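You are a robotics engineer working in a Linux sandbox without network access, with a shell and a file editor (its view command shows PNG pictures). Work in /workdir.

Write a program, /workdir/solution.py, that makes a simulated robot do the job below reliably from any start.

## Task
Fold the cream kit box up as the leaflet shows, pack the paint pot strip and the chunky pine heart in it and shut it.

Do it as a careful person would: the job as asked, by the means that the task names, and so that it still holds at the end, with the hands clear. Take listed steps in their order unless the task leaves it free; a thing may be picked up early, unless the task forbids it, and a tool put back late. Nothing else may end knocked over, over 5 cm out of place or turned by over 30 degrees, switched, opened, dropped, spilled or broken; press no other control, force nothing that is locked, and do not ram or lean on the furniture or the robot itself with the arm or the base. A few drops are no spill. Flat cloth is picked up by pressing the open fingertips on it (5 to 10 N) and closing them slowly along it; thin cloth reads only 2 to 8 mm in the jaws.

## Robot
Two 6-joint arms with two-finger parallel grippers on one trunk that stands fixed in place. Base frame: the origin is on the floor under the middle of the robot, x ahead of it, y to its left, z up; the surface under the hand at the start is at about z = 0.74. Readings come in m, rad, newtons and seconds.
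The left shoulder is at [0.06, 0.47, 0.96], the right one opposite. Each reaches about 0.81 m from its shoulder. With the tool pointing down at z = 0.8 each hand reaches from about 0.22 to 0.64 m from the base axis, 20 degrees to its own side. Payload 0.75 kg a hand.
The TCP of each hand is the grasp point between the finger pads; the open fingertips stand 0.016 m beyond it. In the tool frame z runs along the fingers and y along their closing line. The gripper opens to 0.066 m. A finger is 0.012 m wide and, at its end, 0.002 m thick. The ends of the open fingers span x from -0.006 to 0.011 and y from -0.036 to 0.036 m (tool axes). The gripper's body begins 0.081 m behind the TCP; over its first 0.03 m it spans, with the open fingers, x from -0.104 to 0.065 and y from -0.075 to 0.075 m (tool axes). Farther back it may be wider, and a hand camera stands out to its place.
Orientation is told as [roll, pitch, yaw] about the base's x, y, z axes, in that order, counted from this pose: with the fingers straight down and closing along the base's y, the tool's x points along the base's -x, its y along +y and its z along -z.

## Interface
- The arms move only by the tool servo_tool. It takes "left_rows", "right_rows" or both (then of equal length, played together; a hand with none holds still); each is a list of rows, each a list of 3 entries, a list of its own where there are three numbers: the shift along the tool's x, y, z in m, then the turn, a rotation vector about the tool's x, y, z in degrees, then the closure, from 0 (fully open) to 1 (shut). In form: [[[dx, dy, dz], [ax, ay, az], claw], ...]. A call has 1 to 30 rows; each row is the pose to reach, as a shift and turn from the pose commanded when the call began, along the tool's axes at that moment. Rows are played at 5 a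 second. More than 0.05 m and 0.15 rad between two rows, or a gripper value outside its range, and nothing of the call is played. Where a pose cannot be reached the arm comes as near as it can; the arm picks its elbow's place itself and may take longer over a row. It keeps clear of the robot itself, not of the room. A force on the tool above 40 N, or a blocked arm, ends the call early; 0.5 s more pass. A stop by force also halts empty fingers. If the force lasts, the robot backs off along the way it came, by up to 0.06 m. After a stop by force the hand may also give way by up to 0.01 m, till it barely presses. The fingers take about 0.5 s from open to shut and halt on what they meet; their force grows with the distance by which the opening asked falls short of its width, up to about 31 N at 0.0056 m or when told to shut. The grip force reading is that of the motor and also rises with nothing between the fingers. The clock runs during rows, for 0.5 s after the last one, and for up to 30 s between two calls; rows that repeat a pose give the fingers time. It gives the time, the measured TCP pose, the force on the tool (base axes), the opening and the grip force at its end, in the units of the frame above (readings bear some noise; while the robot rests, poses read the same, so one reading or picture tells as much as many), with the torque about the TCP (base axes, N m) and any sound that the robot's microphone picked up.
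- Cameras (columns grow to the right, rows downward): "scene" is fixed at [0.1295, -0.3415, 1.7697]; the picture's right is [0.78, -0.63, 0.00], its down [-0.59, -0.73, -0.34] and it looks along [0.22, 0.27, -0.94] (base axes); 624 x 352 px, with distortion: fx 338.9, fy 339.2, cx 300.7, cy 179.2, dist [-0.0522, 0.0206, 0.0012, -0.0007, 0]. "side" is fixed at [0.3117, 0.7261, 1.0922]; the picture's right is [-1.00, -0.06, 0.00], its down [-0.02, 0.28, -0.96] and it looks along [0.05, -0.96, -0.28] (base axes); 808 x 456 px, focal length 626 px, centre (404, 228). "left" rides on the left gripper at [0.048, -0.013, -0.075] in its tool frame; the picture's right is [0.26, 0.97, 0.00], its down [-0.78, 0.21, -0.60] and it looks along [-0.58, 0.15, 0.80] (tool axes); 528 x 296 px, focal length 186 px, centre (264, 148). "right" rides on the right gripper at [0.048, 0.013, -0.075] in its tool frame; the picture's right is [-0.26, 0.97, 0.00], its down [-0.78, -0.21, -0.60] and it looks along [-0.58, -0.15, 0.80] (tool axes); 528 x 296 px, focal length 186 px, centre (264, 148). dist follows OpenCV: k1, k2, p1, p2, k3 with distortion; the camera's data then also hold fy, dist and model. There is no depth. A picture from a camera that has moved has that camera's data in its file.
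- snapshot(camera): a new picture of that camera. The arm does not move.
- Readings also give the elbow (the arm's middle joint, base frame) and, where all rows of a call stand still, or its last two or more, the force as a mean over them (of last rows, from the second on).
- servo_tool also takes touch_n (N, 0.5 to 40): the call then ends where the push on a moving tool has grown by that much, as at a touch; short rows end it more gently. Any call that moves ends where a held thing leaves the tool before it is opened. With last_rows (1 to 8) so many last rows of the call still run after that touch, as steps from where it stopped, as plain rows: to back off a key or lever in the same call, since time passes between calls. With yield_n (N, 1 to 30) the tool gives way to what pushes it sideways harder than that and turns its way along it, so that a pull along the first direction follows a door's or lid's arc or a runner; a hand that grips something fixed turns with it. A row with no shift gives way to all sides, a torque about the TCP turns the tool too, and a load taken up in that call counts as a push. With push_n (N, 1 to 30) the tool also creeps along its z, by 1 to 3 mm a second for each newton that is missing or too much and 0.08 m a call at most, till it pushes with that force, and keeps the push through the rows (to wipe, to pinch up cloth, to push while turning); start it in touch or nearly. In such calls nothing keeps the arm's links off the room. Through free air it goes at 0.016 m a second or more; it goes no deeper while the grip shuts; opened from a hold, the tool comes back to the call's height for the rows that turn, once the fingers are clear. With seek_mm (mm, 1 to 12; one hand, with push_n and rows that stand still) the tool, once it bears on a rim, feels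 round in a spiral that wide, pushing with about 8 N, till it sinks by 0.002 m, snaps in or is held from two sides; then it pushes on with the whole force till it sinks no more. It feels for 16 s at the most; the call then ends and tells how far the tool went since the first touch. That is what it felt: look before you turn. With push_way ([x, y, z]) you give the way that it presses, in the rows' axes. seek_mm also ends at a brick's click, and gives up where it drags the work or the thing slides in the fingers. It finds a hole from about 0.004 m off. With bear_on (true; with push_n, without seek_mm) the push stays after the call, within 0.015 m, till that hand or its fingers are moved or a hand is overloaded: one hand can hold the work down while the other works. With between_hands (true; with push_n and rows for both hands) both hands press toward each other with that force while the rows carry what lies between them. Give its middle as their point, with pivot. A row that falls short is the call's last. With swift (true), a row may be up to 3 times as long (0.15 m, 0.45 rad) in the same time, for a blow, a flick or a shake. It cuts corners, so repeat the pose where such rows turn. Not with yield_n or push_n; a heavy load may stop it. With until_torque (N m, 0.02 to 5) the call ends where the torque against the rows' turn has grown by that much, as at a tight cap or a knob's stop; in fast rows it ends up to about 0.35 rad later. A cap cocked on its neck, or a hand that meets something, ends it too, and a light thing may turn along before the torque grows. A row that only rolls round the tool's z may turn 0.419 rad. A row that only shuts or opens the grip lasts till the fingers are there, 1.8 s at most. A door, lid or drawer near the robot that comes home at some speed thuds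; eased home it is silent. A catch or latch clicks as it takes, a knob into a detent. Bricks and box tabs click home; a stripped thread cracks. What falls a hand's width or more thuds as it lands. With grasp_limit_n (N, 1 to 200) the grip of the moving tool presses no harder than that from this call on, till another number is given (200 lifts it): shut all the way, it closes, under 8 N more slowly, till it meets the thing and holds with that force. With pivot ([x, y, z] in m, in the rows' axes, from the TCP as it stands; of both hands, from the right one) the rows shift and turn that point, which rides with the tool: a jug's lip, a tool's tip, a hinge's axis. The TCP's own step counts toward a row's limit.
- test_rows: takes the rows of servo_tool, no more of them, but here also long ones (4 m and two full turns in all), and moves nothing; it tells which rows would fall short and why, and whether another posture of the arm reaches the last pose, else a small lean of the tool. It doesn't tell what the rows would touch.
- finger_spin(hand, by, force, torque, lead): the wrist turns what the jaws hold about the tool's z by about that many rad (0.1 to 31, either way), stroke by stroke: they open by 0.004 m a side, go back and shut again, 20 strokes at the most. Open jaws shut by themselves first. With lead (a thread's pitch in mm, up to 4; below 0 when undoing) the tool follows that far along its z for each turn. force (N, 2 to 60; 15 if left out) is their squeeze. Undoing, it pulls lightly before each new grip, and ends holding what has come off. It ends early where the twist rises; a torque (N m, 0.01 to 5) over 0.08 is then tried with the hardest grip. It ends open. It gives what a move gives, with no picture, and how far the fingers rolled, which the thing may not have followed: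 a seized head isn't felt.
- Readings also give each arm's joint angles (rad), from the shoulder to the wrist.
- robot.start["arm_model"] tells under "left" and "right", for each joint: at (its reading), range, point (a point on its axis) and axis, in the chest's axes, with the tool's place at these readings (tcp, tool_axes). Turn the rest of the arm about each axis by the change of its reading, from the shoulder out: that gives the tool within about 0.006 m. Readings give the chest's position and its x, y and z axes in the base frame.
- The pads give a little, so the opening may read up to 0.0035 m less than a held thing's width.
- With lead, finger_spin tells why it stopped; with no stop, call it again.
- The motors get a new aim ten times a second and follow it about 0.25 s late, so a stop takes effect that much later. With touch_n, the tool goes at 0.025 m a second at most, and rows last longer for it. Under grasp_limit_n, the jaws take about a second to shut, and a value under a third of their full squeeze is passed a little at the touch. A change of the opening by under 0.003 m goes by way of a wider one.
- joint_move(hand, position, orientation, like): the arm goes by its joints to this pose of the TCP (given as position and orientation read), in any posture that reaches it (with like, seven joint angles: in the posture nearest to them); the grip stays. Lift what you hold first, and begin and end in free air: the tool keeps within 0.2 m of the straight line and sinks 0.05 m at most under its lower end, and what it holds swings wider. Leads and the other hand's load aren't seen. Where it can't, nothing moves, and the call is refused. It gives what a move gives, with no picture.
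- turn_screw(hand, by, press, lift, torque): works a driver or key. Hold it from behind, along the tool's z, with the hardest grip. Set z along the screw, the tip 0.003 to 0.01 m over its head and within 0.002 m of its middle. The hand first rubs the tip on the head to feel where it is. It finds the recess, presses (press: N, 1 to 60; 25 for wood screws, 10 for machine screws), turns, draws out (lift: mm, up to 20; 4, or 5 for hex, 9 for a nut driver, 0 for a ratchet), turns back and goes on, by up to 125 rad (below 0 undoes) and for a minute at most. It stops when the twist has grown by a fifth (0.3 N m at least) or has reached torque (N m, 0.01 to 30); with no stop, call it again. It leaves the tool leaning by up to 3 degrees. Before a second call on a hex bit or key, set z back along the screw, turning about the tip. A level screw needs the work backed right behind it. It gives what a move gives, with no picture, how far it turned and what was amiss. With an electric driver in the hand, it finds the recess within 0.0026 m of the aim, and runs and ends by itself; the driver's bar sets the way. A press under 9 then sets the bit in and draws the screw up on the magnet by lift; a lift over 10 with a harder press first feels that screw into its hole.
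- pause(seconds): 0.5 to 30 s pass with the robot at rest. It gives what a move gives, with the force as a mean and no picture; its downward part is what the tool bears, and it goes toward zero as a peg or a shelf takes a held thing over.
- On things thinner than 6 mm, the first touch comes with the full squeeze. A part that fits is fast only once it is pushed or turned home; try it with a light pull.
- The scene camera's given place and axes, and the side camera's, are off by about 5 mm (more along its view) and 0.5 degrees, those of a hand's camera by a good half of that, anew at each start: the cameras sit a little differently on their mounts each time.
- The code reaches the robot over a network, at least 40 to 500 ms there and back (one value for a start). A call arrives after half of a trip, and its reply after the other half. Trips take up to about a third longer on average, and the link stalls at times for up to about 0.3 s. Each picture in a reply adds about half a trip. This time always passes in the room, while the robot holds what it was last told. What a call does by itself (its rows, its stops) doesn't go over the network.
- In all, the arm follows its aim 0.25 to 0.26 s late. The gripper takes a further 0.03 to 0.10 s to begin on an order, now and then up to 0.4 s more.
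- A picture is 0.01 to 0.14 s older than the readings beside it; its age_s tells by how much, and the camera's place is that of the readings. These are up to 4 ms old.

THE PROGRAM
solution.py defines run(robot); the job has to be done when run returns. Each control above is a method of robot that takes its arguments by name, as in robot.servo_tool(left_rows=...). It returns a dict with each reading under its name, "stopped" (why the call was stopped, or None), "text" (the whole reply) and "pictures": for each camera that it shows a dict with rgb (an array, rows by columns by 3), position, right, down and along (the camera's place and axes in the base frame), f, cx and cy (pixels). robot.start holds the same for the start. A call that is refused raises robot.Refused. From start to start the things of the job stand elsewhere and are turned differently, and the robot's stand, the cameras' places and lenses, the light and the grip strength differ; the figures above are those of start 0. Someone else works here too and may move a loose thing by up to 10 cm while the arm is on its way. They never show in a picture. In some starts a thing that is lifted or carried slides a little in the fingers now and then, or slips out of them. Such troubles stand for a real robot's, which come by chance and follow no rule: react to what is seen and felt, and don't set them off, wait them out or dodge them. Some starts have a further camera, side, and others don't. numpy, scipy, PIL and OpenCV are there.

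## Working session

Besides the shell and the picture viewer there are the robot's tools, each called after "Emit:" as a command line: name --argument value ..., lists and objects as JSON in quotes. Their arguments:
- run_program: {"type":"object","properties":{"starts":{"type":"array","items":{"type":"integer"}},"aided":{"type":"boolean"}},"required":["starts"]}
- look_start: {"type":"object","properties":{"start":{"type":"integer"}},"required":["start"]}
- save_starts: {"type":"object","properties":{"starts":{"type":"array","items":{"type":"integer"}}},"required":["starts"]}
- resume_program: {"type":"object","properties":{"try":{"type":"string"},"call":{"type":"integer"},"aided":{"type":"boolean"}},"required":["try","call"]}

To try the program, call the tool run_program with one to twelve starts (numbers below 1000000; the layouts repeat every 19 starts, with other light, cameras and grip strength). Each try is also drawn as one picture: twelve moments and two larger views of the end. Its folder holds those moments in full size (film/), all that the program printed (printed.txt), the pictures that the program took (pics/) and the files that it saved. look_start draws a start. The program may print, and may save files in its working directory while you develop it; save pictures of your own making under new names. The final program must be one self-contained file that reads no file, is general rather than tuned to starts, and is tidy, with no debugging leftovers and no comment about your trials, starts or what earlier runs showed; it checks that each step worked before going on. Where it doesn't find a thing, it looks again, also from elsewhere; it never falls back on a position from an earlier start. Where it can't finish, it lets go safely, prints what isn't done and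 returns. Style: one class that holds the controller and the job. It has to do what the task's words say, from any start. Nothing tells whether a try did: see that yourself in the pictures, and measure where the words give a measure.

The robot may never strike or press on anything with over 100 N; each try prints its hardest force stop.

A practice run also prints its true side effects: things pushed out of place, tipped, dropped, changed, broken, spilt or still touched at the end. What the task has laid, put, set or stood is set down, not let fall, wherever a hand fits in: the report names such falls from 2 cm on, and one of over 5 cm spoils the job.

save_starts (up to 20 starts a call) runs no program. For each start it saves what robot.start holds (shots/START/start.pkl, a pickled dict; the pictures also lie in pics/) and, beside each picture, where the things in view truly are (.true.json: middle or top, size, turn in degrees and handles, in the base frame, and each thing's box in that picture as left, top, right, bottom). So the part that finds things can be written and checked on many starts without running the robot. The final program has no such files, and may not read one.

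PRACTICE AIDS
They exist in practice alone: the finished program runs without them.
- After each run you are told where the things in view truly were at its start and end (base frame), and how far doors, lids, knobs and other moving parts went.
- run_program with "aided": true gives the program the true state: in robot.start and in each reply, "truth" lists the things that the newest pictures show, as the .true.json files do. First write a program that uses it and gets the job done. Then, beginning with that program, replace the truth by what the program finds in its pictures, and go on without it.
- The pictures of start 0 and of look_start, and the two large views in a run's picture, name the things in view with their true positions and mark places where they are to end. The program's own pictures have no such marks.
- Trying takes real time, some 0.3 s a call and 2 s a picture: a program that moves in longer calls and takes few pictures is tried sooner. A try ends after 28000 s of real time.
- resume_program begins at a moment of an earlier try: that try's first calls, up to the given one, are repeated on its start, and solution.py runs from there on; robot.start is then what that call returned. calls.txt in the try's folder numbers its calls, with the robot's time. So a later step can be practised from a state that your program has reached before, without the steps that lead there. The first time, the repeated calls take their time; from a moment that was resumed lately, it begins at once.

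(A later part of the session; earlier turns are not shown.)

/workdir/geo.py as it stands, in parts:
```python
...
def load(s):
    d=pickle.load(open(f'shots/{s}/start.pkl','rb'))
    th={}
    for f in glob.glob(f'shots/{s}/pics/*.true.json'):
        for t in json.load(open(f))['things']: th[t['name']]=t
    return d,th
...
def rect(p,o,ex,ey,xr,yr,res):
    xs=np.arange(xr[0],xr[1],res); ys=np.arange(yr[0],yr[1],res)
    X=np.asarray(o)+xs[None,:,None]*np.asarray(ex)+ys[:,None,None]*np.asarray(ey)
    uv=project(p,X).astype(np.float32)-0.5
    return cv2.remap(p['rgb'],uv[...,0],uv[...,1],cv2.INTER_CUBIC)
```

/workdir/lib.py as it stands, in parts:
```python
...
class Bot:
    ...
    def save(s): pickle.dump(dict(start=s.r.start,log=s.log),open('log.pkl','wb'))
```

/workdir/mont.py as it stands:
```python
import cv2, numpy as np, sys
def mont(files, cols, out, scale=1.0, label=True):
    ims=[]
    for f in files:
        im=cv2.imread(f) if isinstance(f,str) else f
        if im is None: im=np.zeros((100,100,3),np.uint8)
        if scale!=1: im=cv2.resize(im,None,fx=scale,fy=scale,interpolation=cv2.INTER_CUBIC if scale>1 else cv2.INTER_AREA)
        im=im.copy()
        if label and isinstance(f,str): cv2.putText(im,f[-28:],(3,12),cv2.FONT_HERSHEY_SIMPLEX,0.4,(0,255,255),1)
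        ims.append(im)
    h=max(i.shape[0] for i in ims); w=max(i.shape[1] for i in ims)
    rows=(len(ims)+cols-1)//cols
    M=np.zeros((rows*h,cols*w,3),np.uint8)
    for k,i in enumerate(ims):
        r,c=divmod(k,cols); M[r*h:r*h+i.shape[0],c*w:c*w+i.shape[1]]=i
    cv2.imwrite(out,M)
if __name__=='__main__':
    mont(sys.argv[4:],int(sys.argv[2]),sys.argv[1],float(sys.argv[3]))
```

```bash
cd /workdir && ls && cat core.py && cat dev.py
```

```text
__pycache__
core.py
dev.py
geo.py
last.sh
lib.py
mont.py
pics
runs
shots
show.sh
solution.py
start0
t.py
t2.py
t3.py
v
vis.py
import numpy as np
from scipy.spatial.transform import Rotation

HANDS = ("left", "right")
JOINTS = [0, 1, 3, 4, 5, 6]
DOWN = np.diag([-1.0, 1.0, -1.0])
TIP = 0.016
GAP = 0.066
PLAY = np.radians([0.14, 0.8, 0.48, 0.1, 0.22, 0.2])
SAG = np.radians(0.128)


def unit(v):
    v = np.asarray(v, float)
    return v / np.linalg.norm(v)


def turn(w):
    """Rotation matrix of a rotation vector."""
    a = np.sqrt(w[0] ** 2 + w[1] ** 2 + w[2] ** 2)
    if a < 1e-12:
        return np.eye(3)
    k = np.array([[0, -w[2], w[1]], [w[2], 0, -w[0]], [-w[1], w[0], 0]]) / a
    return np.eye(3) + np.sin(a) * k + (1 - np.cos(a)) * k @ k


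def about(axis, degrees):
    return turn(unit(axis) * np.radians(degrees))


def rotvec(R):
    return Rotation.from_matrix(R).as_rotvec()


class Core:
    def __init__(self, robot):
        self.robot = robot
        self.now = {k: v for k, v in robot.start.items() if k != "pictures"}
        self.arm = {}
        chest = np.array(robot.start["chest position"])
        for hand in HANDS:
            m = robot.start["arm_model"][hand]
            self.arm[hand] = dict(
                at=np.array(m["at"])[JOINTS], range=np.array(m["range"])[JOINTS],
                point=np.array(m["point"])[JOINTS] + chest, axis=[unit(m["axis"][j]) for j in JOINTS],
                tcp=np.array(m["tcp"]) + chest, axes=Rotation.from_matrix(np.array(m["tool_axes"]).T).as_matrix())
        self.error = {h: np.zeros(12) for h in HANDS}
        self.aim = {h: self.arm[h]["at"].copy() for h in HANDS}
        self.lead = {h: np.zeros(6) for h in HANDS}
        self.sent = {h: self.reading(h) for h in HANDS}
        self.claw = {h: 0.0 for h in HANDS}

    def chain(self, hand, q):
        arm = self.arm[hand]
        R, t, points, axes = np.eye(3), np.zeros(3), [], []
        for point, axis, angle in zip(arm["point"], arm["axis"], q - arm["at"]):
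            points.append(R @ point + t)
            axes.append(R @ axis)
            R = R @ turn(axis * angle)
            t = points[-1] - R @ point
        return R @ arm["tcp"] + t, R @ arm["axes"], np.array(points), np.array(axes)

    def inverse(self, hand, p, R, q):
        low, high = self.arm[hand]["range"].T
        for _ in range(40):
            at, facing, points, axes = self.chain(hand, q)
            miss = np.r_[p - at, 0.2 * rotvec(R @ facing.T)]
            if np.linalg.norm(miss) < 2e-5:
                break
            J = np.hstack([np.cross(axes, at - points), 0.2 * axes]).T
            step = np.linalg.solve(J.T @ J + 2e-5 * np.eye(6), J.T @ miss)
            q = np.clip(q + step * min(1, 0.3 / np.abs(step).max()), low + 0.02, high - 0.02)
        return q, np.linalg.norm(miss)

    def sag(self, hand, q):
        """How far the arm's own weight bends each joint."""
        p, R, points, axes = self.chain(hand, q)
        loads = [(1, 0.8, 0.3 * points[1] + 0.7 * points[2]), (2, 0.35, (points[2] + points[3]) / 2),
                 (3, 0.4, (points[3] + points[4]) / 2), (5, 0.67, p - 0.118 * R[:, 2])]
        return SAG * np.array([sum(np.cross(at - points[i], [0, 0, -9.81 * kg]) @ axes[i] for link, kg, at in loads if link >= i)
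                               for i in range(6)])

    def reading(self, hand):
        return (np.array(self.now[hand + "_position"]),
                Rotation.from_euler("xyz", self.now[hand + "_orientation"]).as_matrix() @ DOWN)

    def joints(self, hand):
        return self.inverse(hand, *self.reading(hand), np.array(self.now[hand + "_joint angles"])[JOINTS])[0]

    def tip(self, hand, q=None):
        p, R = self.chain(hand, (self.joints(hand) if q is None else q) + self.error[hand][:6])[:2]
        return p + TIP * R[:, 2], R

    def solve(self, hand, p, R, q=None):
        offset = self.error[hand][:6]
        q, miss = self.inverse(hand, p - TIP * R[:, 2], R, (self.aim[hand] if q is None else q) + offset)
        return q - offset, miss

    def route(self, hand, ways, step=0.03, swing=0.12):
        """Joint rows along straight legs through (place, axes, closure); None keeps what is."""
        q, claw = self.aim[hand], self.claw[hand]
        p, R = self.tip(hand, q)
        rows = []
        for way in ways:
            p1, R1, claw1 = [a if a is not None else b for a, b in zip((*way, None, None), (p, R, claw))]
            w = rotvec(R.T @ R1)
            n = int(max(np.linalg.norm(p1 - p) / step, np.linalg.norm(w) / swing, abs(claw1 - claw) / 0.34) + 0.999) or 1
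            for t in np.arange(1, n + 1) / n:
                q, miss = self.solve(hand, p + (p1 - p) * t, R @ turn(w * t), q)
                if miss > 0.002:
                    self.note("short", hand, np.round(p + (p1 - p) * t, 3), round(miss, 4), np.round(np.degrees(q)))
                rows.append((q, claw + (claw1 - claw) * t))
            p, R, claw = np.array(p1), R1, claw1
        return rows

    def play(self, routes, **options):
        count = max(len(rows) for rows in routes.values())
        for first in range(0, count, 30):
            call = {}
            for hand, rows in routes.items():
                p0, R0 = self.sent[hand]
                call[hand + "_rows"] = []
                for q, claw in (rows + rows[-1:] * count)[first:min(first + 30, count)]:
                    self.lead[hand] = np.clip(self.lead[hand] + 4 * (q - self.aim[hand]), -PLAY, PLAY)
                    self.aim[hand], self.claw[hand] = q, claw
                    p, R = self.sent[hand] = self.chain(hand, q + self.lead[hand] - self.sag(hand, q))[:2]
                    call[hand + "_rows"].append([(R0.T @ (p - p0)).tolist(), np.degrees(rotvec(R0.T @ R)).tolist(), float(np.clip(claw, 0, 1))])
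            self.call("servo_tool", **call, **options)
            if self.now["stopped"]:
                self.note("stopped", self.now["stopped"])
                for hand in routes:
                    self.sent[hand], self.aim[hand], self.lead[hand] = self.reading(hand), self.joints(hand), np.zeros(6)
                return False
        return True

    def call(self, name, **arguments):
        reply = getattr(self.robot, name)(**arguments)
        self.now.update(reply)
        return reply

    def move(self, hand, *ways, step=0.03, swing=0.12, **options):
        return self.play({hand: self.route(hand, ways, step, swing)}, **options)

    def jump(self, hand, q):
        p, R = self.chain(hand, q - self.sag(hand, q))[:2]
        self.call("joint_move", hand=hand, position=p.tolist(), orientation=Rotation.from_matrix(R @ DOWN).as_euler("xyz").tolist(),
                  like=np.insert(q, 2, 0).tolist())
        self.sent[hand], self.aim[hand], self.lead[hand] = (p, R), q, np.zeros(6)

    def note(self, *a):
        pass
import pickle, numpy as np, os, glob
from core import *
X,Y,Z=np.eye(3)
def mm(v): return np.round(np.array(v)*1000,1)
SHORT={'right side':'Rs','left side':'Ls','right front ear':'Rf','left front ear':'Lf','right back ear':'Rb','left back ear':'Lb','front wall':'fw','wall top':'wt','inner wall':'iw','back wall':'bw','lid':'lid','right lid wing':'Rw','left lid wing':'Lw','lid flap':'flap'}
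PIV={'right side':(76.2,0),'left side':(-76.2,0),'front wall':(0,-80.6),'back wall':(0,80.6)}
class Dev:
    calls=0
    def note(s,*a):
        if a[0]=='short':
            if getattr(s,'shorted',-1)==s.calls: return
            s.shorted=s.calls
        with open('log.txt','a') as f: print(f"[{s.calls} {s.now.get('t')}]",*a,file=f)
    def call(s,name,**k):
        s.calls+=1; r=super().call(name,**k)
        for key in r:
            if not key.startswith(('left_','right_','chest','left joints','right joints')) and key not in('t','text','stopped','truth','pictures','taken','stops so far'): s.note('REPLY',key,r[key])
        return r
    def things(s): return {t['name'].replace('cream kit box ',''):t for t in s.now.get('truth',[])}
    def angles(s):
        t=s.things(); b=t.get('cream kit box',{})
        return ' '.join(f"{v}={t[k]['now']:.0f}" for k,v in SHORT.items() if k in t and abs(t[k]['now'])>0.6)+f" box={b.get('centre')} {b.get('yaw')}"+(f" tilt={b.get('tilt')}" if b.get('tilt') else '')
    def truebox(s):
        b=s.things()['cream kit box']; return np.r_[b['centre'][:2],0.74],about(Z,b['yaw'])
    def shot(s,*cams):
        for c in cams: s.call('snapshot',camera=c)
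    def stat(s,tag,hand,B=None):
        p,R=s.tip(hand); a,Ra=s.tip(hand,s.aim[hand]); o,Bm=B or s.truebox()
        s.note(tag,hand,'tip',mm(Bm.T@(p-o)),'lag',mm(Bm.T@(p-a)),'F',np.round(Bm.T@s.now[hand+'_wrist_force']),'op',mm(s.now[hand+'_opening']),s.now[hand+'_grip_force'],s.angles())
    def keep(s,name):
        d={k:v for k,v in s.__dict__.items() if k!='robot'}; d['now']={k:v for k,v in s.now.items() if k!='pictures'}
        pickle.dump(d,open(f'state_{name}.pkl','wb')); s.note('KEEP',name)
    def restore(s,robot,path):
        s.__dict__.update(pickle.load(open(path,'rb'))); s.robot=robot; s.now.update({k:v for k,v in robot.start.items() if k!='pictures'})
def hold(z,y):
    z=unit(z); y=unit(y-np.dot(y,z)*z); return np.stack([np.cross(y,z),y,z],1)
```

```bash
cd /workdir && cat solution.py && cat show.sh last.sh && cat vis.py && cat geo.py && ls runs
```

```text
import sys; sys.path.insert(0,'/workdir')
from dev import *
class J(Dev,Core): pass
def run(robot):
    j=J.__new__(J); j.restore(robot,'/workdir/runs/009_start10/state_a.pkl'); j.calls=28
    h='right'; j.jump(h,j.joints(h)); j.shot('scene')
    o,B=j.truebox(); W=lambda *p:o+B@np.array(p)/1000
    R=about(B[:,0],-12)@about(B[:,1],8)@hold(-Z,B[:,0])
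    j.move(h,(W(135,55,80),R,1),grasp_limit_n=200)
    RL=about(B[:,0],45)@hold(-Z,B[:,0])
    j.move('left',(W(-25,-70,100),RL,0),(W(-25,-70,10),)); j.move('left',(W(-25,-70,-5),),step=0.005); j.stat('hold','left')
    o,B=j.truebox()
    arc=lambda a,r=44:(W(76+r*np.cos(np.radians(a)),55,1+r*np.sin(np.radians(a))),)
    now=25
    for x in(0.15,0.17,0.19,0.21,0.23,0.25):
      for yaw in(0,90):
        q,_=j.solve(h,np.array([x,-0.2,0.742]),about(Z,yaw)@DOWN); p,Rq=j.chain(h,q)[:2]; p0,R0=j.sent[h]
        r=robot.test_rows(right_rows=[[(R0.T@(p+0.15*Z-p0)).tolist(),np.degrees(rotvec(R0.T@Rq)).tolist(),0],[(R0.T@(p-p0)).tolist(),np.degrees(rotvec(R0.T@Rq)).tolist(),0]]); j.calls+=1
        j.note(x,yaw,r['text'])
    for a,wait in((70,0),(90,0),(90,20),(120,0),(145,0),(170,0),(170,20)):
        s=max(now-22,6)
        j.move(h,arc(s,66),*[arc(t,46 if t<80 else 40) for t in np.linspace(s,a-5,int((a-s)/12)+2)],step=0.008); j.stat(a,h)
        if wait: j.call('pause',seconds=wait); j.stat('held',h)
        if a in(90,170) and not wait: j.shot(h,'scene')
        j.move(h,*[arc(t,40) for t in np.linspace(a-5,max(a-70,30),5)],arc(max(a-70,30),72),step=0.012); j.stat('free',h); now=j.things()['right side']['now']
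        if a==170: j.call('pause',seconds=30); j.stat('later',h)
        if j.now['right_position'][0]<0.245: j.note(j.now['text']); break
    j.keep('b')
#!/bin/bash
# show.sh [cam] [n] [cols] [scale]
d=$(/workdir/last.sh); sed 's/  */ /g;s/, 0.741//;s/\[ /[/g' $d/log.txt | cut -c1-260
[ -n "$1" ] && python3 /workdir/mont.py /workdir/v/a.png ${3:-4} ${4:-0.7} $(ls $d/pics/*.png | grep -v '/000_' | grep -E "$1" | tail -${2:-4})
exit 0
#!/bin/bash
ls -d /workdir/runs/*/ | sort | tail -${1:-1}
import numpy as np, cv2
from lib import *
from geo import project, rect
# box frame: x to the box's right side (toward robot), y toward lid, z up. mm
HALF=[(0,-191),(25,-191),(25,-193),(61,-193),(61,-191),(70.5,-191),(73,-139),(76,-133),(76,-80.6),(78,-78),(78,-136),(118,-136),(128,-116),(128,-78),(129,-77),
      (129,77),(128,78),(128,116),(118,136),(78,136),(78,78),(76,80.6),(76,133),(72,138),(84,141),(100,156),(111,173),(117,189),(117,262),(72,279),(72,286),(68,286),(57,330),(0,330)]
SEG=[((25,-191),(0,-191)),((61,-193),(25,-193)),((73,-139),(70.5,-191)),((118,-136),(78,-136)),((128,-116),(118,-136)),((128,-78),(128,-116)),((129,77),(129,-77)),((128,116),(128,78)),((118,136),(128,116)),((78,136),(118,136)),((117,262),(117,189)),((72,279),(117,262)),((57,330),(68,286)),((0,330),(57,330))]
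def samples(segs,step=5):
    P=[];N=[];I=[]
    for i,(a,b) in enumerate(segs):
        for m in(1,-1):
            A=np.array(a,float)*[m,1];B=np.array(b,float)*[m,1];L=np.linalg.norm(B-A);d=(B-A)/L
            n=np.array([-d[1],d[0]])*m
            for t in np.arange(3,L-2.9,step): P.append(A+d*t);N.append(n);I.append((i,t/L))
    P=np.array(P)/1000;N=np.array(N)
    return np.c_[P,np.zeros(len(P))],np.c_[N,np.zeros(len(P))],np.array(I)
def feat(rgb):
    f=np.log(rgb.astype(np.float32)+8)
    return f[...,2]-f[...,0], f.mean(-1)
def cam(p): return np.array(p['position']),Rot.from_matrix(np.stack([p['right'],p['down'],p['along']],1)).as_matrix()
def withcam(p,c,R): return {**p,'position':c,'right':R[:,0],'down':R[:,1],'along':R[:,2]}
def search(p,F,X,N,rng):
    ch,lum=F
    u=project(p,X)-0.5; T=np.cross([0,0,1],N); t=project(p,X+T*1e-3)-0.5-u; t/=np.linalg.norm(t,axis=1)[:,None]
    n=np.c_[-t[:,1],t[:,0]]; n*=np.sign(((project(p,X+N*1e-3)-0.5-u)*n).sum(1))[:,None]
    s=np.arange(-rng-3,rng+3.01,0.5)
    prof=0;L=0
    for k in(-1.5,0,1.5):
        g=(u[:,None]+s[None,:,None]*n[:,None]+k*t[:,None]).astype(np.float32)
        prof=prof+cv2.remap(ch,g[...,0],g[...,1],cv2.INTER_LINEAR,borderValue=np.nan)/3
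        L=L+cv2.remap(lum,g[...,0],g[...,1],cv2.INTER_LINEAR,borderValue=np.nan)/3
    w=4
    c=np.cumsum(np.nan_to_num(np.c_[np.zeros(len(u)),prof]),1)
    d=(2*c[:,w:-w]-c[:,:-2*w]-c[:,2*w:])/w
    ss=(s[w-1:-w]+0.25)
    bad=cv2.dilate((~(L>np.log(75))).astype(np.uint8),np.ones((1,13),np.uint8))[:,w-1:-w]>0
    d[bad]=0
    k=np.clip(d.argmax(1),1,d.shape[1]-2); i=np.arange(len(u)); a,b,cc=d[i,k-1],d[i,k],d[i,k+1]
    off=ss[k]+0.5*np.clip(0.5*(a-cc)/np.minimum(a-2*b+cc,-1e-6),-1,1)
    ok=(b>0.06)&(a>0)&(cc>0)&((X-p['position'])@np.array(p['along'])>0.02)
    return u+0.5+off[:,None]*n,n,ok
def fitcam(p,X,N,ranges=(22,14,8,4,3,3)):
    F=feat(p['rgb']); c,R=cam(p); o=X.mean(0)
    for rg in ranges:
        m,n,ok=search(withcam(p,c,R),F,X,N,rg)
        if ok.sum()<25: return None
        for it in range(6):
            def res(x): return ((project(withcam(p,c+x[:3],rv(x[3:])@R),X[ok])-m[ok])*n[ok]).sum(1)
            r=res(np.zeros(6)); Jm=np.stack([(res(np.eye(6)[k]*1e-5)-r)/1e-5 for k in range(6)],1)
            w=1/(1+(r/max(0.5,rg/5))**2); H=Jm.T@(Jm*w[:,None])
            x=-np.linalg.solve(H+np.diag([1e4]*3+[3e2]*3)*rg/3,Jm.T@(w*r)); c=c+x[:3];R=rv(x[3:])@R
    return c,R,r,ok,np.sqrt(np.diag(np.linalg.inv(H)))*0.4
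import json,glob,pickle,numpy as np,cv2
def load(s):
    d=pickle.load(open(f'shots/{s}/start.pkl','rb'))
    th={}
    for f in glob.glob(f'shots/{s}/pics/*.true.json'):
        for t in json.load(open(f))['things']: th[t['name']]=t
    return d,th
def project(p,X):
    X=np.asarray(X,float); D=X-np.asarray(p['position'])
    z=D@np.asarray(p['along']); x=D@np.asarray(p['right'])/z; y=D@np.asarray(p['down'])/z
    if 'dist' in p:
        k1,k2,p1,p2,k3=p['dist']; r2=x*x+y*y; g=1+k1*r2+k2*r2*r2+k3*r2**3
        x,y=x*g+2*p1*x*y+p2*(r2+2*x*x), y*g+p1*(r2+2*y*y)+2*p2*x*y
    return np.stack([p['cx']+p['f']*x,p['cy']+p.get('fy',p['f'])*y],-1)
def rect(p,o,ex,ey,xr,yr,res):
    xs=np.arange(xr[0],xr[1],res); ys=np.arange(yr[0],yr[1],res)
    X=np.asarray(o)+xs[None,:,None]*np.asarray(ex)+ys[:,None,None]*np.asarray(ey)
    uv=project(p,X).astype(np.float32)-0.5
    return cv2.remap(p['rgb'],uv[...,0],uv[...,1],cv2.INTER_CUBIC)
002_start10
003_start10
003_start9
004_start10
005_start10
006_start10
007_start10
008_start10
009_start10
010_start10
011_start10
```

View /workdir/start0/pics/000_scene.png

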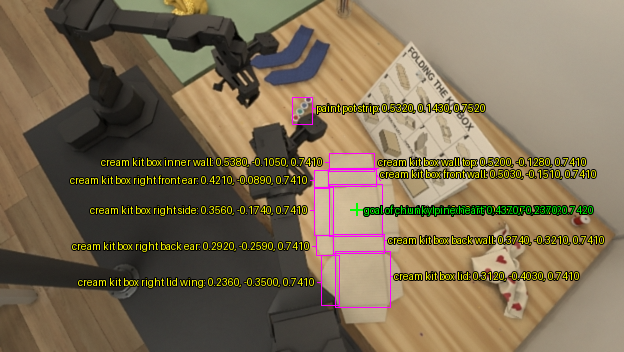

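View /workdir/start0/pics/000_side.png

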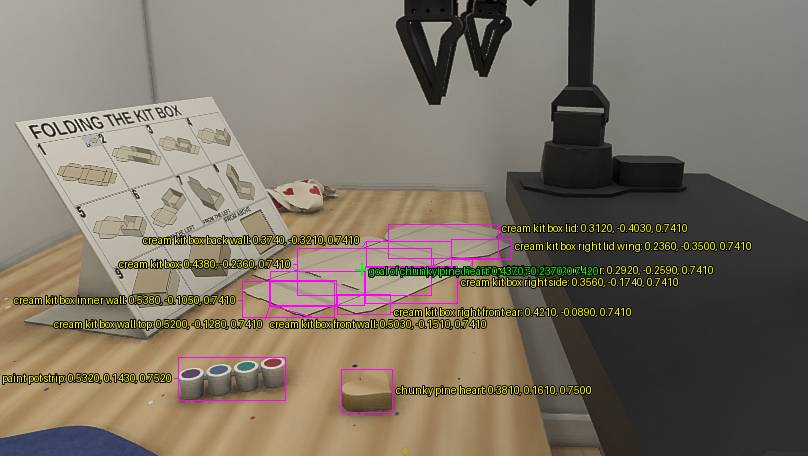

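```bash
cd /workdir && cat runs/011_start10/log.txt | cut -c1-300; cat runs/009_start10/calls.txt | head -40; ls v; python3 - <<'E'
import json
d=json.load(open('shots/0/pics/'+__import__('os').listdir('shots/0/pics')[0].split('.')[0]+'.true.json'))
for t in d['things']: print(t)
E
```

```text
[33 77.1] hold left tip [-24.2 -70.2   2.9] lag [-0.8  3.9  7.9] F [ 2. -3.  9.] op 65.6 0.0 Rs=25 box=[0.388, -0.118, 0.741] -175.0
[34 77.1] 0.15 0 right hand would fall short: row 2 (row 2: the arm would meet the robot's body; short by 0.093 m and 0.0 rad; no clear posture reaches the last pose from here)
[35 77.1] 0.15 90 right hand would fall short: row 2 (row 2: the arm would meet the robot's body; short by 0.095 m and 0.0 rad; no clear posture reaches the last pose from here)
[36 77.1] 0.17 0 right hand would fall short: row 2 (row 2: the arm would meet the robot's body; short by 0.093 m and 0.0 rad; no clear posture reaches the last pose from here)
[37 77.1] 0.17 90 right hand would fall short: row 2 (row 2: the arm would meet the robot's body; short by 0.096 m and 0.0 rad; no clear posture reaches the last pose from here)
[38 77.1] 0.19 0 right hand would fall short: row 2 (row 2: the arm would meet the robot's body; short by 0.073 m and 0.0 rad; no clear posture reaches the last pose from here; it does with the tool turned by [0.052, 0.524, -0.017] rad about the base axes)
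[39 77.1] 0.19 90 right hand would fall short: row 2 (row 2: the arm would meet the robot's body; short by 0.07 m and 0.0 rad; no clear posture reaches the last pose from here; it does with the tool turned by [0.052, 0.524, -0.017] rad about the base axes)
[40 77.1] 0.21 0 right hand would fall short: row 2 (row 2: the arm would meet the robot's body; short by 0.005 m and 0.0 rad; no clear posture reaches the last pose from here; it does with the tool turned by [0.017, 0.262, 0.0] rad about the base axes)
[41 77.1] 0.21 90 right hand would fall short: row 2 (row 2: the arm would meet the robot's body; short by 0.006 m and 0.0 rad; no clear posture reaches the last pose from here; it does with the tool turned by [0.017, 0.262, 0.0] rad about the base axes)
[42 77.1] 0.23 0 right hand would fall short: row 2 (row 2: the arm would meet the robot's body; short by 0.006 m and 0.0 rad; no clear posture reaches the last pose from here; it does with the tool turned by [-0.175, 0.209, 0.0] rad about the base axes)
[43 77.1] 0.23 90 right hand would fall short: row 2 (row 2: the arm would meet the robot's body; short by 0.006 m and 0.0 rad; no clear posture reaches the last pose from here; it does with the tool turned by [-0.175, 0.209, 0.0] rad about the base axes)
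[44 77.1] 0.25 0 every row is in reach
[45 77.1] 0.25 90 right hand would fall short: row 2 (row 2: the arm would meet the robot's body; short by 0.004 m and 0.0 rad; no clear posture reaches the last pose from here; it does with the tool turned by [-0.175, 0.209, 0.0] rad about the base axes)
[46 83.4] REPLY right hand out of reach, approached as far as the arm can row 9 (row 9: the arm would meet the robot's body; short by 0.008 m and 0.0 rad)
[46 83.4] 70 right tip [142.7  56.4  19.5] lag [ 47.3   1.4 -23.2] F [1. 0. 1.] op 0.1 25.5 Rs=25 box=[0.388, -0.118, 0.741] -175.0
[47 84.4] REPLY right hand out of reach, approached as far as the arm can row 1 (row 1: the arm would meet the robot's body; short by 0.015 m and 0.017 rad)
[47 84.4] free right tip [143.2  56.8  19. ] lag [  4.8   1.8 -18. ] F [1. 1. 0.] op 0.1 25.8 Rs=25 box=[0.388, -0.118, 0.741] -175.0
[48 85.4] REPLY right hand out of reach, approached as far as the arm can row 1 (row 1: the arm would meet the robot's body; short by 0.017 m and 0.017 rad)
[48 85.4] 90 right tip [143.2  56.9  18.9] lag [ 63.7   1.9 -21.9] F [1. 1. 1.] op 0.1 26.2 Rs=25 box=[0.388, -0.118, 0.741] -175.0
[51 87.8] REPLY right hand out of reach, approached as far as the arm can row 4 (row 4: the arm would meet the robot's body; short by 0.019 m and 0.035 rad)
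[51 87.8] free right tip [159.1  57.8  18.9] lag [ 20.7   2.8 -18.1] F [-5. -2.  5.] op 0.1 25.7 Rs=25 box=[0.388, -0.118, 0.741] -175.0
[51 87.8] t: 87.8
left_position: [0.4007, -0.031, 0.7532]
left_orientation: [0.026, 0.794, 1.644]
left_wrist_force: [-1.8, 3.2, 8.8]
left_moment: [-0.05, 0.17, 0.03]
left_opening: 0.0657
left_grip_force: 0.0
left_joint angles: [0.819, 0.904, 0.0, 1.421, 1.279, 0.511, 1.381]
left_elbow: [0.2477, 0.273, 1.0993]
right_position: [0.2312, -0.1997, 0.7744]
right_orientation: [-0.105, -0.199, 1.55]
right_wrist_force: [5.2, 2.8, 5.2]
right_moment: [-0.28, 0.79, 0.03]
right_opening: 0.0001
right_grip_force: 25.7
right_joint angles: [0.998, 0.262, 0.0, 2.393, 0.049, 0.264, -0.588]
right_elbow: [0.1317, -0.3537, 1.2323]
right hand out of reach, approached as far as the arm can: row 4 (row 4: the arm would meet the robot's body; short by 0.019 m and 0.035 rad)
right joints allow a turn about the tool's z of: [0.349, 0.0]
chest position: [-0.0001, -0.0001, 0.9601]
chest axes: [[1.0, 0.0, 0.0001], [0.0, 1.0, 0.0], [-0.0001, 0.0, 1.0]]
[51 87.8] KEEP b
1 0.9 s joint_move
2 1.9 s joint_move
3 2.1 s snapshot
4 4.8 s servo_tool
5 6.4 s servo_tool
6 9.4 s servo_tool
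7 10.8 s servo_tool
8 12.2 s servo_tool
9 16.4 s servo_tool
10 18.2 s servo_tool
11 23.9 s servo_tool
12 28.4 s servo_tool
13 28.7 s snapshot
14 30.4 s servo_tool
15 30.7 s snapshot
16 33.2 s servo_tool
17 35.0 s servo_tool
18 40.8 s servo_tool
19 43.9 s servo_tool
20 44.2 s snapshot
21 45.9 s servo_tool
22 46.2 s snapshot
23 48.7 s servo_tool
24 50.5 s servo_tool
25 63.0 s servo_tool
26 65.9 s servo_tool
27 66.2 s snapshot
28 67.9 s servo_tool
29 68.2 s snapshot
30 70.5 s servo_tool
31 72.3 s servo_tool
32 84.3 s servo_tool
33 86.3 s servo_tool
34 86.5 s snapshot
35 88.2 s servo_tool
36 88.6 s snapshot
37 90.7 s servo_tool
38 92.5 s servo_tool
39 95.2 s servo_tool
40 98.3 s servo_tool
a.png
b.png
c.png
{'name': 'cream kit box', 'centre': [0.438, -0.236, 0.741], 'size': [0.152, 0.161, 0.002], 'yaw': 143.0, 'tilt': 0, 'foot_top_z': [0.74, 0.742], 'box': [329, 184, 382, 236]}
{'name': 'paint pot strip', 'centre': [0.532, 0.143, 0.752], 'size': [0.11, 0.026, 0.024], 'yaw': 20.0, 'tilt': 0, 'foot_top_z': [0.74, 0.764], 'box': [292, 97, 312, 124]}
{'name': 'cream kit box inside', 'top': [0.437, -0.237, 0.742], 'size': [0.126, 0.126], 'yaw': 143.0}
{'name': 'chunky pine heart', 'centre': [0.381, 0.161, 0.75], 'size': [0.058, 0.05, 0.02], 'yaw': -122.0, 'tilt': 0, 'foot_top_z': [0.74, 0.76]}
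{'name': 'cream kit box right side', 'centre': [0.356, -0.174, 0.741], 'moves': 'turns', 'axis': [0.6, 0.8, 0.0], 'pivot': [0.377, -0.19, 0.741], 'now': -0.0, 'shut_open': [90.0, 0.0], 'box': [314, 187, 333, 235]}
{'name': 'cream kit box right back ear', 'centre': [0.292, -0.259, 0.741], 'handles': [[0.282, -0.279, 0.741]], 'moves': 'turns', 'axis': [-0.8, 0.6, 0.0], 'pivot': [0.309, -0.236, 0.741], 'now': 0.0, 'shut_open': [90.0, 0.0], 'box': [316, 235, 333, 255]}
{'name': 'cream kit box right front ear', 'centre': [0.421, -0.089, 0.741], 'handles': [[0.438, -0.073, 0.741]], 'moves': 'turns', 'axis': [0.8, -0.6, 0.0], 'pivot': [0.403, -0.112, 0.741], 'now': -0.0, 'shut_open': [90.0, 0.0], 'box': [314, 170, 328, 188]}
{'name': 'cream kit box back wall', 'centre': [0.374, -0.321, 0.741], 'moves': 'turns', 'axis': [-0.8, 0.6, 0.0], 'pivot': [0.389, -0.3, 0.741], 'now': -0.0, 'shut_open': [90.0, 0.0], 'box': [333, 234, 384, 253]}
{'name': 'cream kit box right lid wing', 'centre': [0.236, -0.35, 0.741], 'handles': [[0.215, -0.35, 0.741]], 'moves': 'turns', 'axis': [0.6, 0.8, 0.0], 'pivot': [0.254, -0.36, 0.741], 'now': 0.0, 'shut_open': [90.0, 0.0], 'box': [321, 255, 339, 305]}
{'name': 'cream kit box front wall', 'centre': [0.503, -0.151, 0.741], 'moves': 'turns', 'axis': [0.8, -0.6, 0.0], 'pivot': [0.487, -0.172, 0.741], 'now': -0.0, 'shut_open': [90.0, 0.0], 'box': [328, 169, 376, 186]}
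{'name': 'cream kit box wall top', 'centre': [0.52, -0.128, 0.741], 'moves': 'turns', 'axis': [0.8, -0.6, 0.0], 'pivot': [0.519, -0.13, 0.741], 'now': -0.0, 'shut_open': [90.0, 0.0], 'box': [329, 168, 374, 171]}
{'name': 'cream kit box inner wall', 'centre': [0.538, -0.105, 0.741], 'handles': [[0.548, -0.09, 0.741]], 'moves': 'turns', 'axis': [0.8, -0.6, 0.0], 'pivot': [0.522, -0.125, 0.741], 'now': -0.0, 'shut_open': [90.0, 0.0], 'box': [329, 153, 374, 169]}
{'name': 'cream kit box lid', 'centre': [0.312, -0.403, 0.741], 'moves': 'turns', 'axis': [-0.8, 0.6, 0.0], 'pivot': [0.358, -0.342, 0.741], 'now': 0.0, 'shut_open': [90.0, 0.0], 'box': [335, 251, 390, 307]}
```

```bash
cd /workdir && python3 - <<'E'
from geo import *
for s in range(19):
    d,t=load(s)
    f=lambda n:(t[n]['centre'][:2],t[n].get('yaw')) if n in t else None
    print(s,f('cream kit box'),f('paint pot strip'),f('chunky pine heart'),[ (k,v['centre'][:2]) for k,v in t.items() if not k.startswith(('cream','paint pot strip','chunky'))],list(d['pictures']))
E
cat runs/009_start10/log.txt | cut -c1-200 | head -20; ls runs/009_start10
```

```text
0 ([0.438, -0.236], 143.0) ([0.532, 0.143], 20.0) ([0.381, 0.161], -122.0) [] ['scene', 'right', 'left', 'side']
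1 ([0.461, -0.173], 147.0) ([0.435, 0.224], -66.0) ([0.452, 0.081], -28.0) [] ['scene', 'right', 'left', 'side']
2 ([0.345, -0.096], 169.0) ([0.331, 0.303], -65.0) ([0.503, 0.197], -62.0) [] ['scene', 'right', 'left', 'side']
3 ([0.311, -0.225], 156.0) ([0.315, 0.099], -149.0) ([0.576, -0.069], -84.0) [] ['scene', 'right', 'left', 'side']
4 ([0.368, -0.189], 159.0) ([0.448, 0.078], -110.0) ([0.371, 0.137], -1.0) [] ['scene', 'right', 'left', 'side']
5 ([0.429, -0.069], 171.0) ([0.433, 0.204], -4.0) ([0.299, 0.145], -172.0) [] ['scene', 'right', 'left', 'side']
6 ([0.414, -0.297], 161.0) ([0.465, 0.059], -176.0) ([0.332, 0.068], 47.0) [] ['scene', 'right', 'left', 'side']
7 ([0.417, -0.063], -165.0) ([0.696, 0.164], -79.0) ([0.308, 0.175], -155.0) [] ['scene', 'right', 'left', 'side']
8 ([0.416, -0.164], 164.0) ([0.528, 0.185], 98.0) ([0.292, 0.105], 92.0) [] ['scene', 'right', 'left', 'side']
9 ([0.316, -0.032], 169.0) ([0.411, 0.261], -72.0) ([0.313, 0.252], 165.0) [('blue sock', [0.549, 0.345])] ['scene', 'right', 'left', 'side']
10 ([0.382, -0.011], -172.0) ([0.355, 0.302], -99.0) ([0.459, 0.251], 147.0) [('blue sock', [0.549, 0.345])] ['scene', 'right', 'left', 'side']
11 ([0.401, -0.31], -149.0) ([0.445, 0.194], 11.0) ([0.421, 0.01], -87.0) [] ['scene', 'right', 'left', 'side']
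12 ([0.353, -0.227], 156.0) ([0.442, 0.055], -139.0) ([0.336, 0.029], -120.0) [('kit box leaflet', [0.626, -0.232])] ['scene', 'right', 'left', 'side']
13 ([0.297, -0.171], -164.0) ([0.331, 0.137], -127.0) ([0.49, 0.011], -56.0) [('kit box leaflet', [0.584, -0.302])] ['scene', 'right', 'left', 'side']
14 ([0.372, -0.208], 177.0) ([0.385, 0.052], 177.0) ([0.31, 0.168], 14.0) [] ['scene', 'right', 'left', 'side']
15 ([0.281, -0.241], -171.0) ([0.313, 0.148], 0.0) ([0.329, 0.07], -41.0) [('kit box leaflet', [0.62, -0.227])] ['scene', 'right', 'left', 'side']
16 ([0.297, -0.129], 171.0) ([0.574, 0.194], 130.0) ([0.32, 0.178], -36.0) [('kit box leaflet', [0.653, -0.14])] ['scene', 'right', 'left', 'side']
17 ([0.37, -0.332], -166.0) ([0.339, 0.101], -161.0) ([0.369, 0.026], 178.0) [] ['scene', 'right', 'left', 'side']
18 ([0.36, -0.172], 164.0) ([0.356, 0.31], -130.0) ([0.413, 0.193], -155.0) [('kit box leaflet', [0.651, -0.178])] ['scene', 'right', 'left', 'side']
[5 6.4] down right tip [-0.5 41.1  1.9] lag [-0.5  1.1  6.9] F [ 4.  4. 15.] op 65.8 0.1  box=[0.382, -0.011, 0.741] -172.0
[6 9.4] dragged right tip [ 5.7 73.4  2.2] lag [-3.7 -7.7  7.2] F [-4. -4.  5.] op 65.6 0.1  box=[0.357, -0.129, 0.741] -173.0
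[8 12.2] up right tip [ 5.  76.3 95.8] lag [-1.7 -0.1  0.8] F [-0. -1. -3.] op 66.0 0.1  box=[0.355, -0.134, 0.741] -173.0
[8 12.2] KEEP a
[8 12.2] ---
[10 18.2] down right tip [101.3   3.2   1.4] lag [2.2 2.3 9. ] F [10. 12. 31.] op 65.0 0.0  box=[0.356, -0.133, 0.741] -173.0
[11 23.9] shut right tip [96.5  3.5  1.2] lag [-2.8  1.6  8.8] F [ 7.  8. 29.] op 56.5 7.4  box=[0.356, -0.132, 0.741] -173.0
[12 28.4] -35 right tip [83.3  4.8  8.5] lag [-3.  -0.2 -0.4] F [1. 0. 1.] op 13.6 0.0 Rs=10 box=[0.354, -0.129, 0.741] -173.0
[14 30.4] free right tip [104.2  11.3  76.7] lag [ 0.5  1.5 -2.2] F [-0. -1. -3.] op 65.6 0.0 Rs=8 box=[0.371, -0.124, 0.741] -174.0
[15 30.4] ---
[17 35.0] down right tip [100.3   2.1   1.2] lag [-0.  -0.7  8.8] F [ 8.  9. 28.] op 64.9 0.1 Rs=8 box=[0.373, -0.121, 0.741] -174.0
[18 40.8] shut right tip [96.1  1.9  0.8] lag [-4.2 -0.9  8.4] F [ 6.  7. 30.] op 56.9 7.7 Rs=8 box=[0.373, -0.121, 0.741] -174.0
[19 43.9] -35 right tip [90.6  1.2 18.1] lag [ 0.3 -2.4  9.1] F [ 7.  5. 18.] op 53.0 5.4 Rs=49 box=[0.374, -0.12, 0.741] -174.0
[21 45.9] free right tip [93.7  8.5 77.4] lag [-0.6  2.6 -1.6] F [-0.  1. -3.] op 66.0 0.1 Rs=21 box=[0.378, -0.119, 0.741] -175.0
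[22 45.9] ---
[24 50.5] down right tip [104.9   2.    1.2] lag [0.8 1.  8.7] F [10. 10. 30.] op 64.8 0.0 Rs=21 box=[0.378, -0.118, 0.741] -175.0
[25 63.0] shut right tip [97.   2.4  1.2] lag [-8.2 -0.5  8.8] F [ 1.  5. 25.] op 47.2 8.3 Rs=21 box=[0.379, -0.116, 0.741] -175.0
[26 65.9] -30 right tip [92.9  0.7 14.1] lag [ 0.3 -2.2  8.8] F [ 8.  7. 21.] op 45.0 6.0 Rs=54 box=[0.379, -0.116, 0.741] -175.0
[28 67.9] free right tip [99.1  5.3 73.4] lag [-0.6  1.1 -1.9] F [-0. -0. -3.] op 65.9 0.2 Rs=25 box=[0.386, -0.114, 0.741] -175.0
[29 67.9] ---
calls.txt
film
film.png
log.txt
pics
printed.txt
solution.py
state_a.pkl
```

```bash
cd /workdir && timeout 100 python3 - <<'E'
from geo import *
import cv2
from PIL import Image
tiles=[]
for s in range(19):
    d,t=load(s)
    p=d['pictures']['scene']
    im=rect(p,(0,0,0.74),(0,-1,0),(-1,0,0),(-0.55,0.7),(-0.9,-0.1),0.0033).copy()
    for x in(0.2,0.4,0.6):
        for y in(-0.4,-0.2,0,0.2,0.4):
            cv2.circle(im,(int((-y+0.55)/0.0033),int((0.9-x)/0.0033)),2,(255,0,255),-1)
    cv2.putText(im,str(s),(4,16),0,0.6,(255,255,0),2)
    tiles.append(im)
tiles.append(tiles[0]*0)
Image.fromarray(np.vstack([np.hstack(tiles[i:i+4]) for i in range(0,20,4)])).save('v/a.png')
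E
```

```text
(no output)
```

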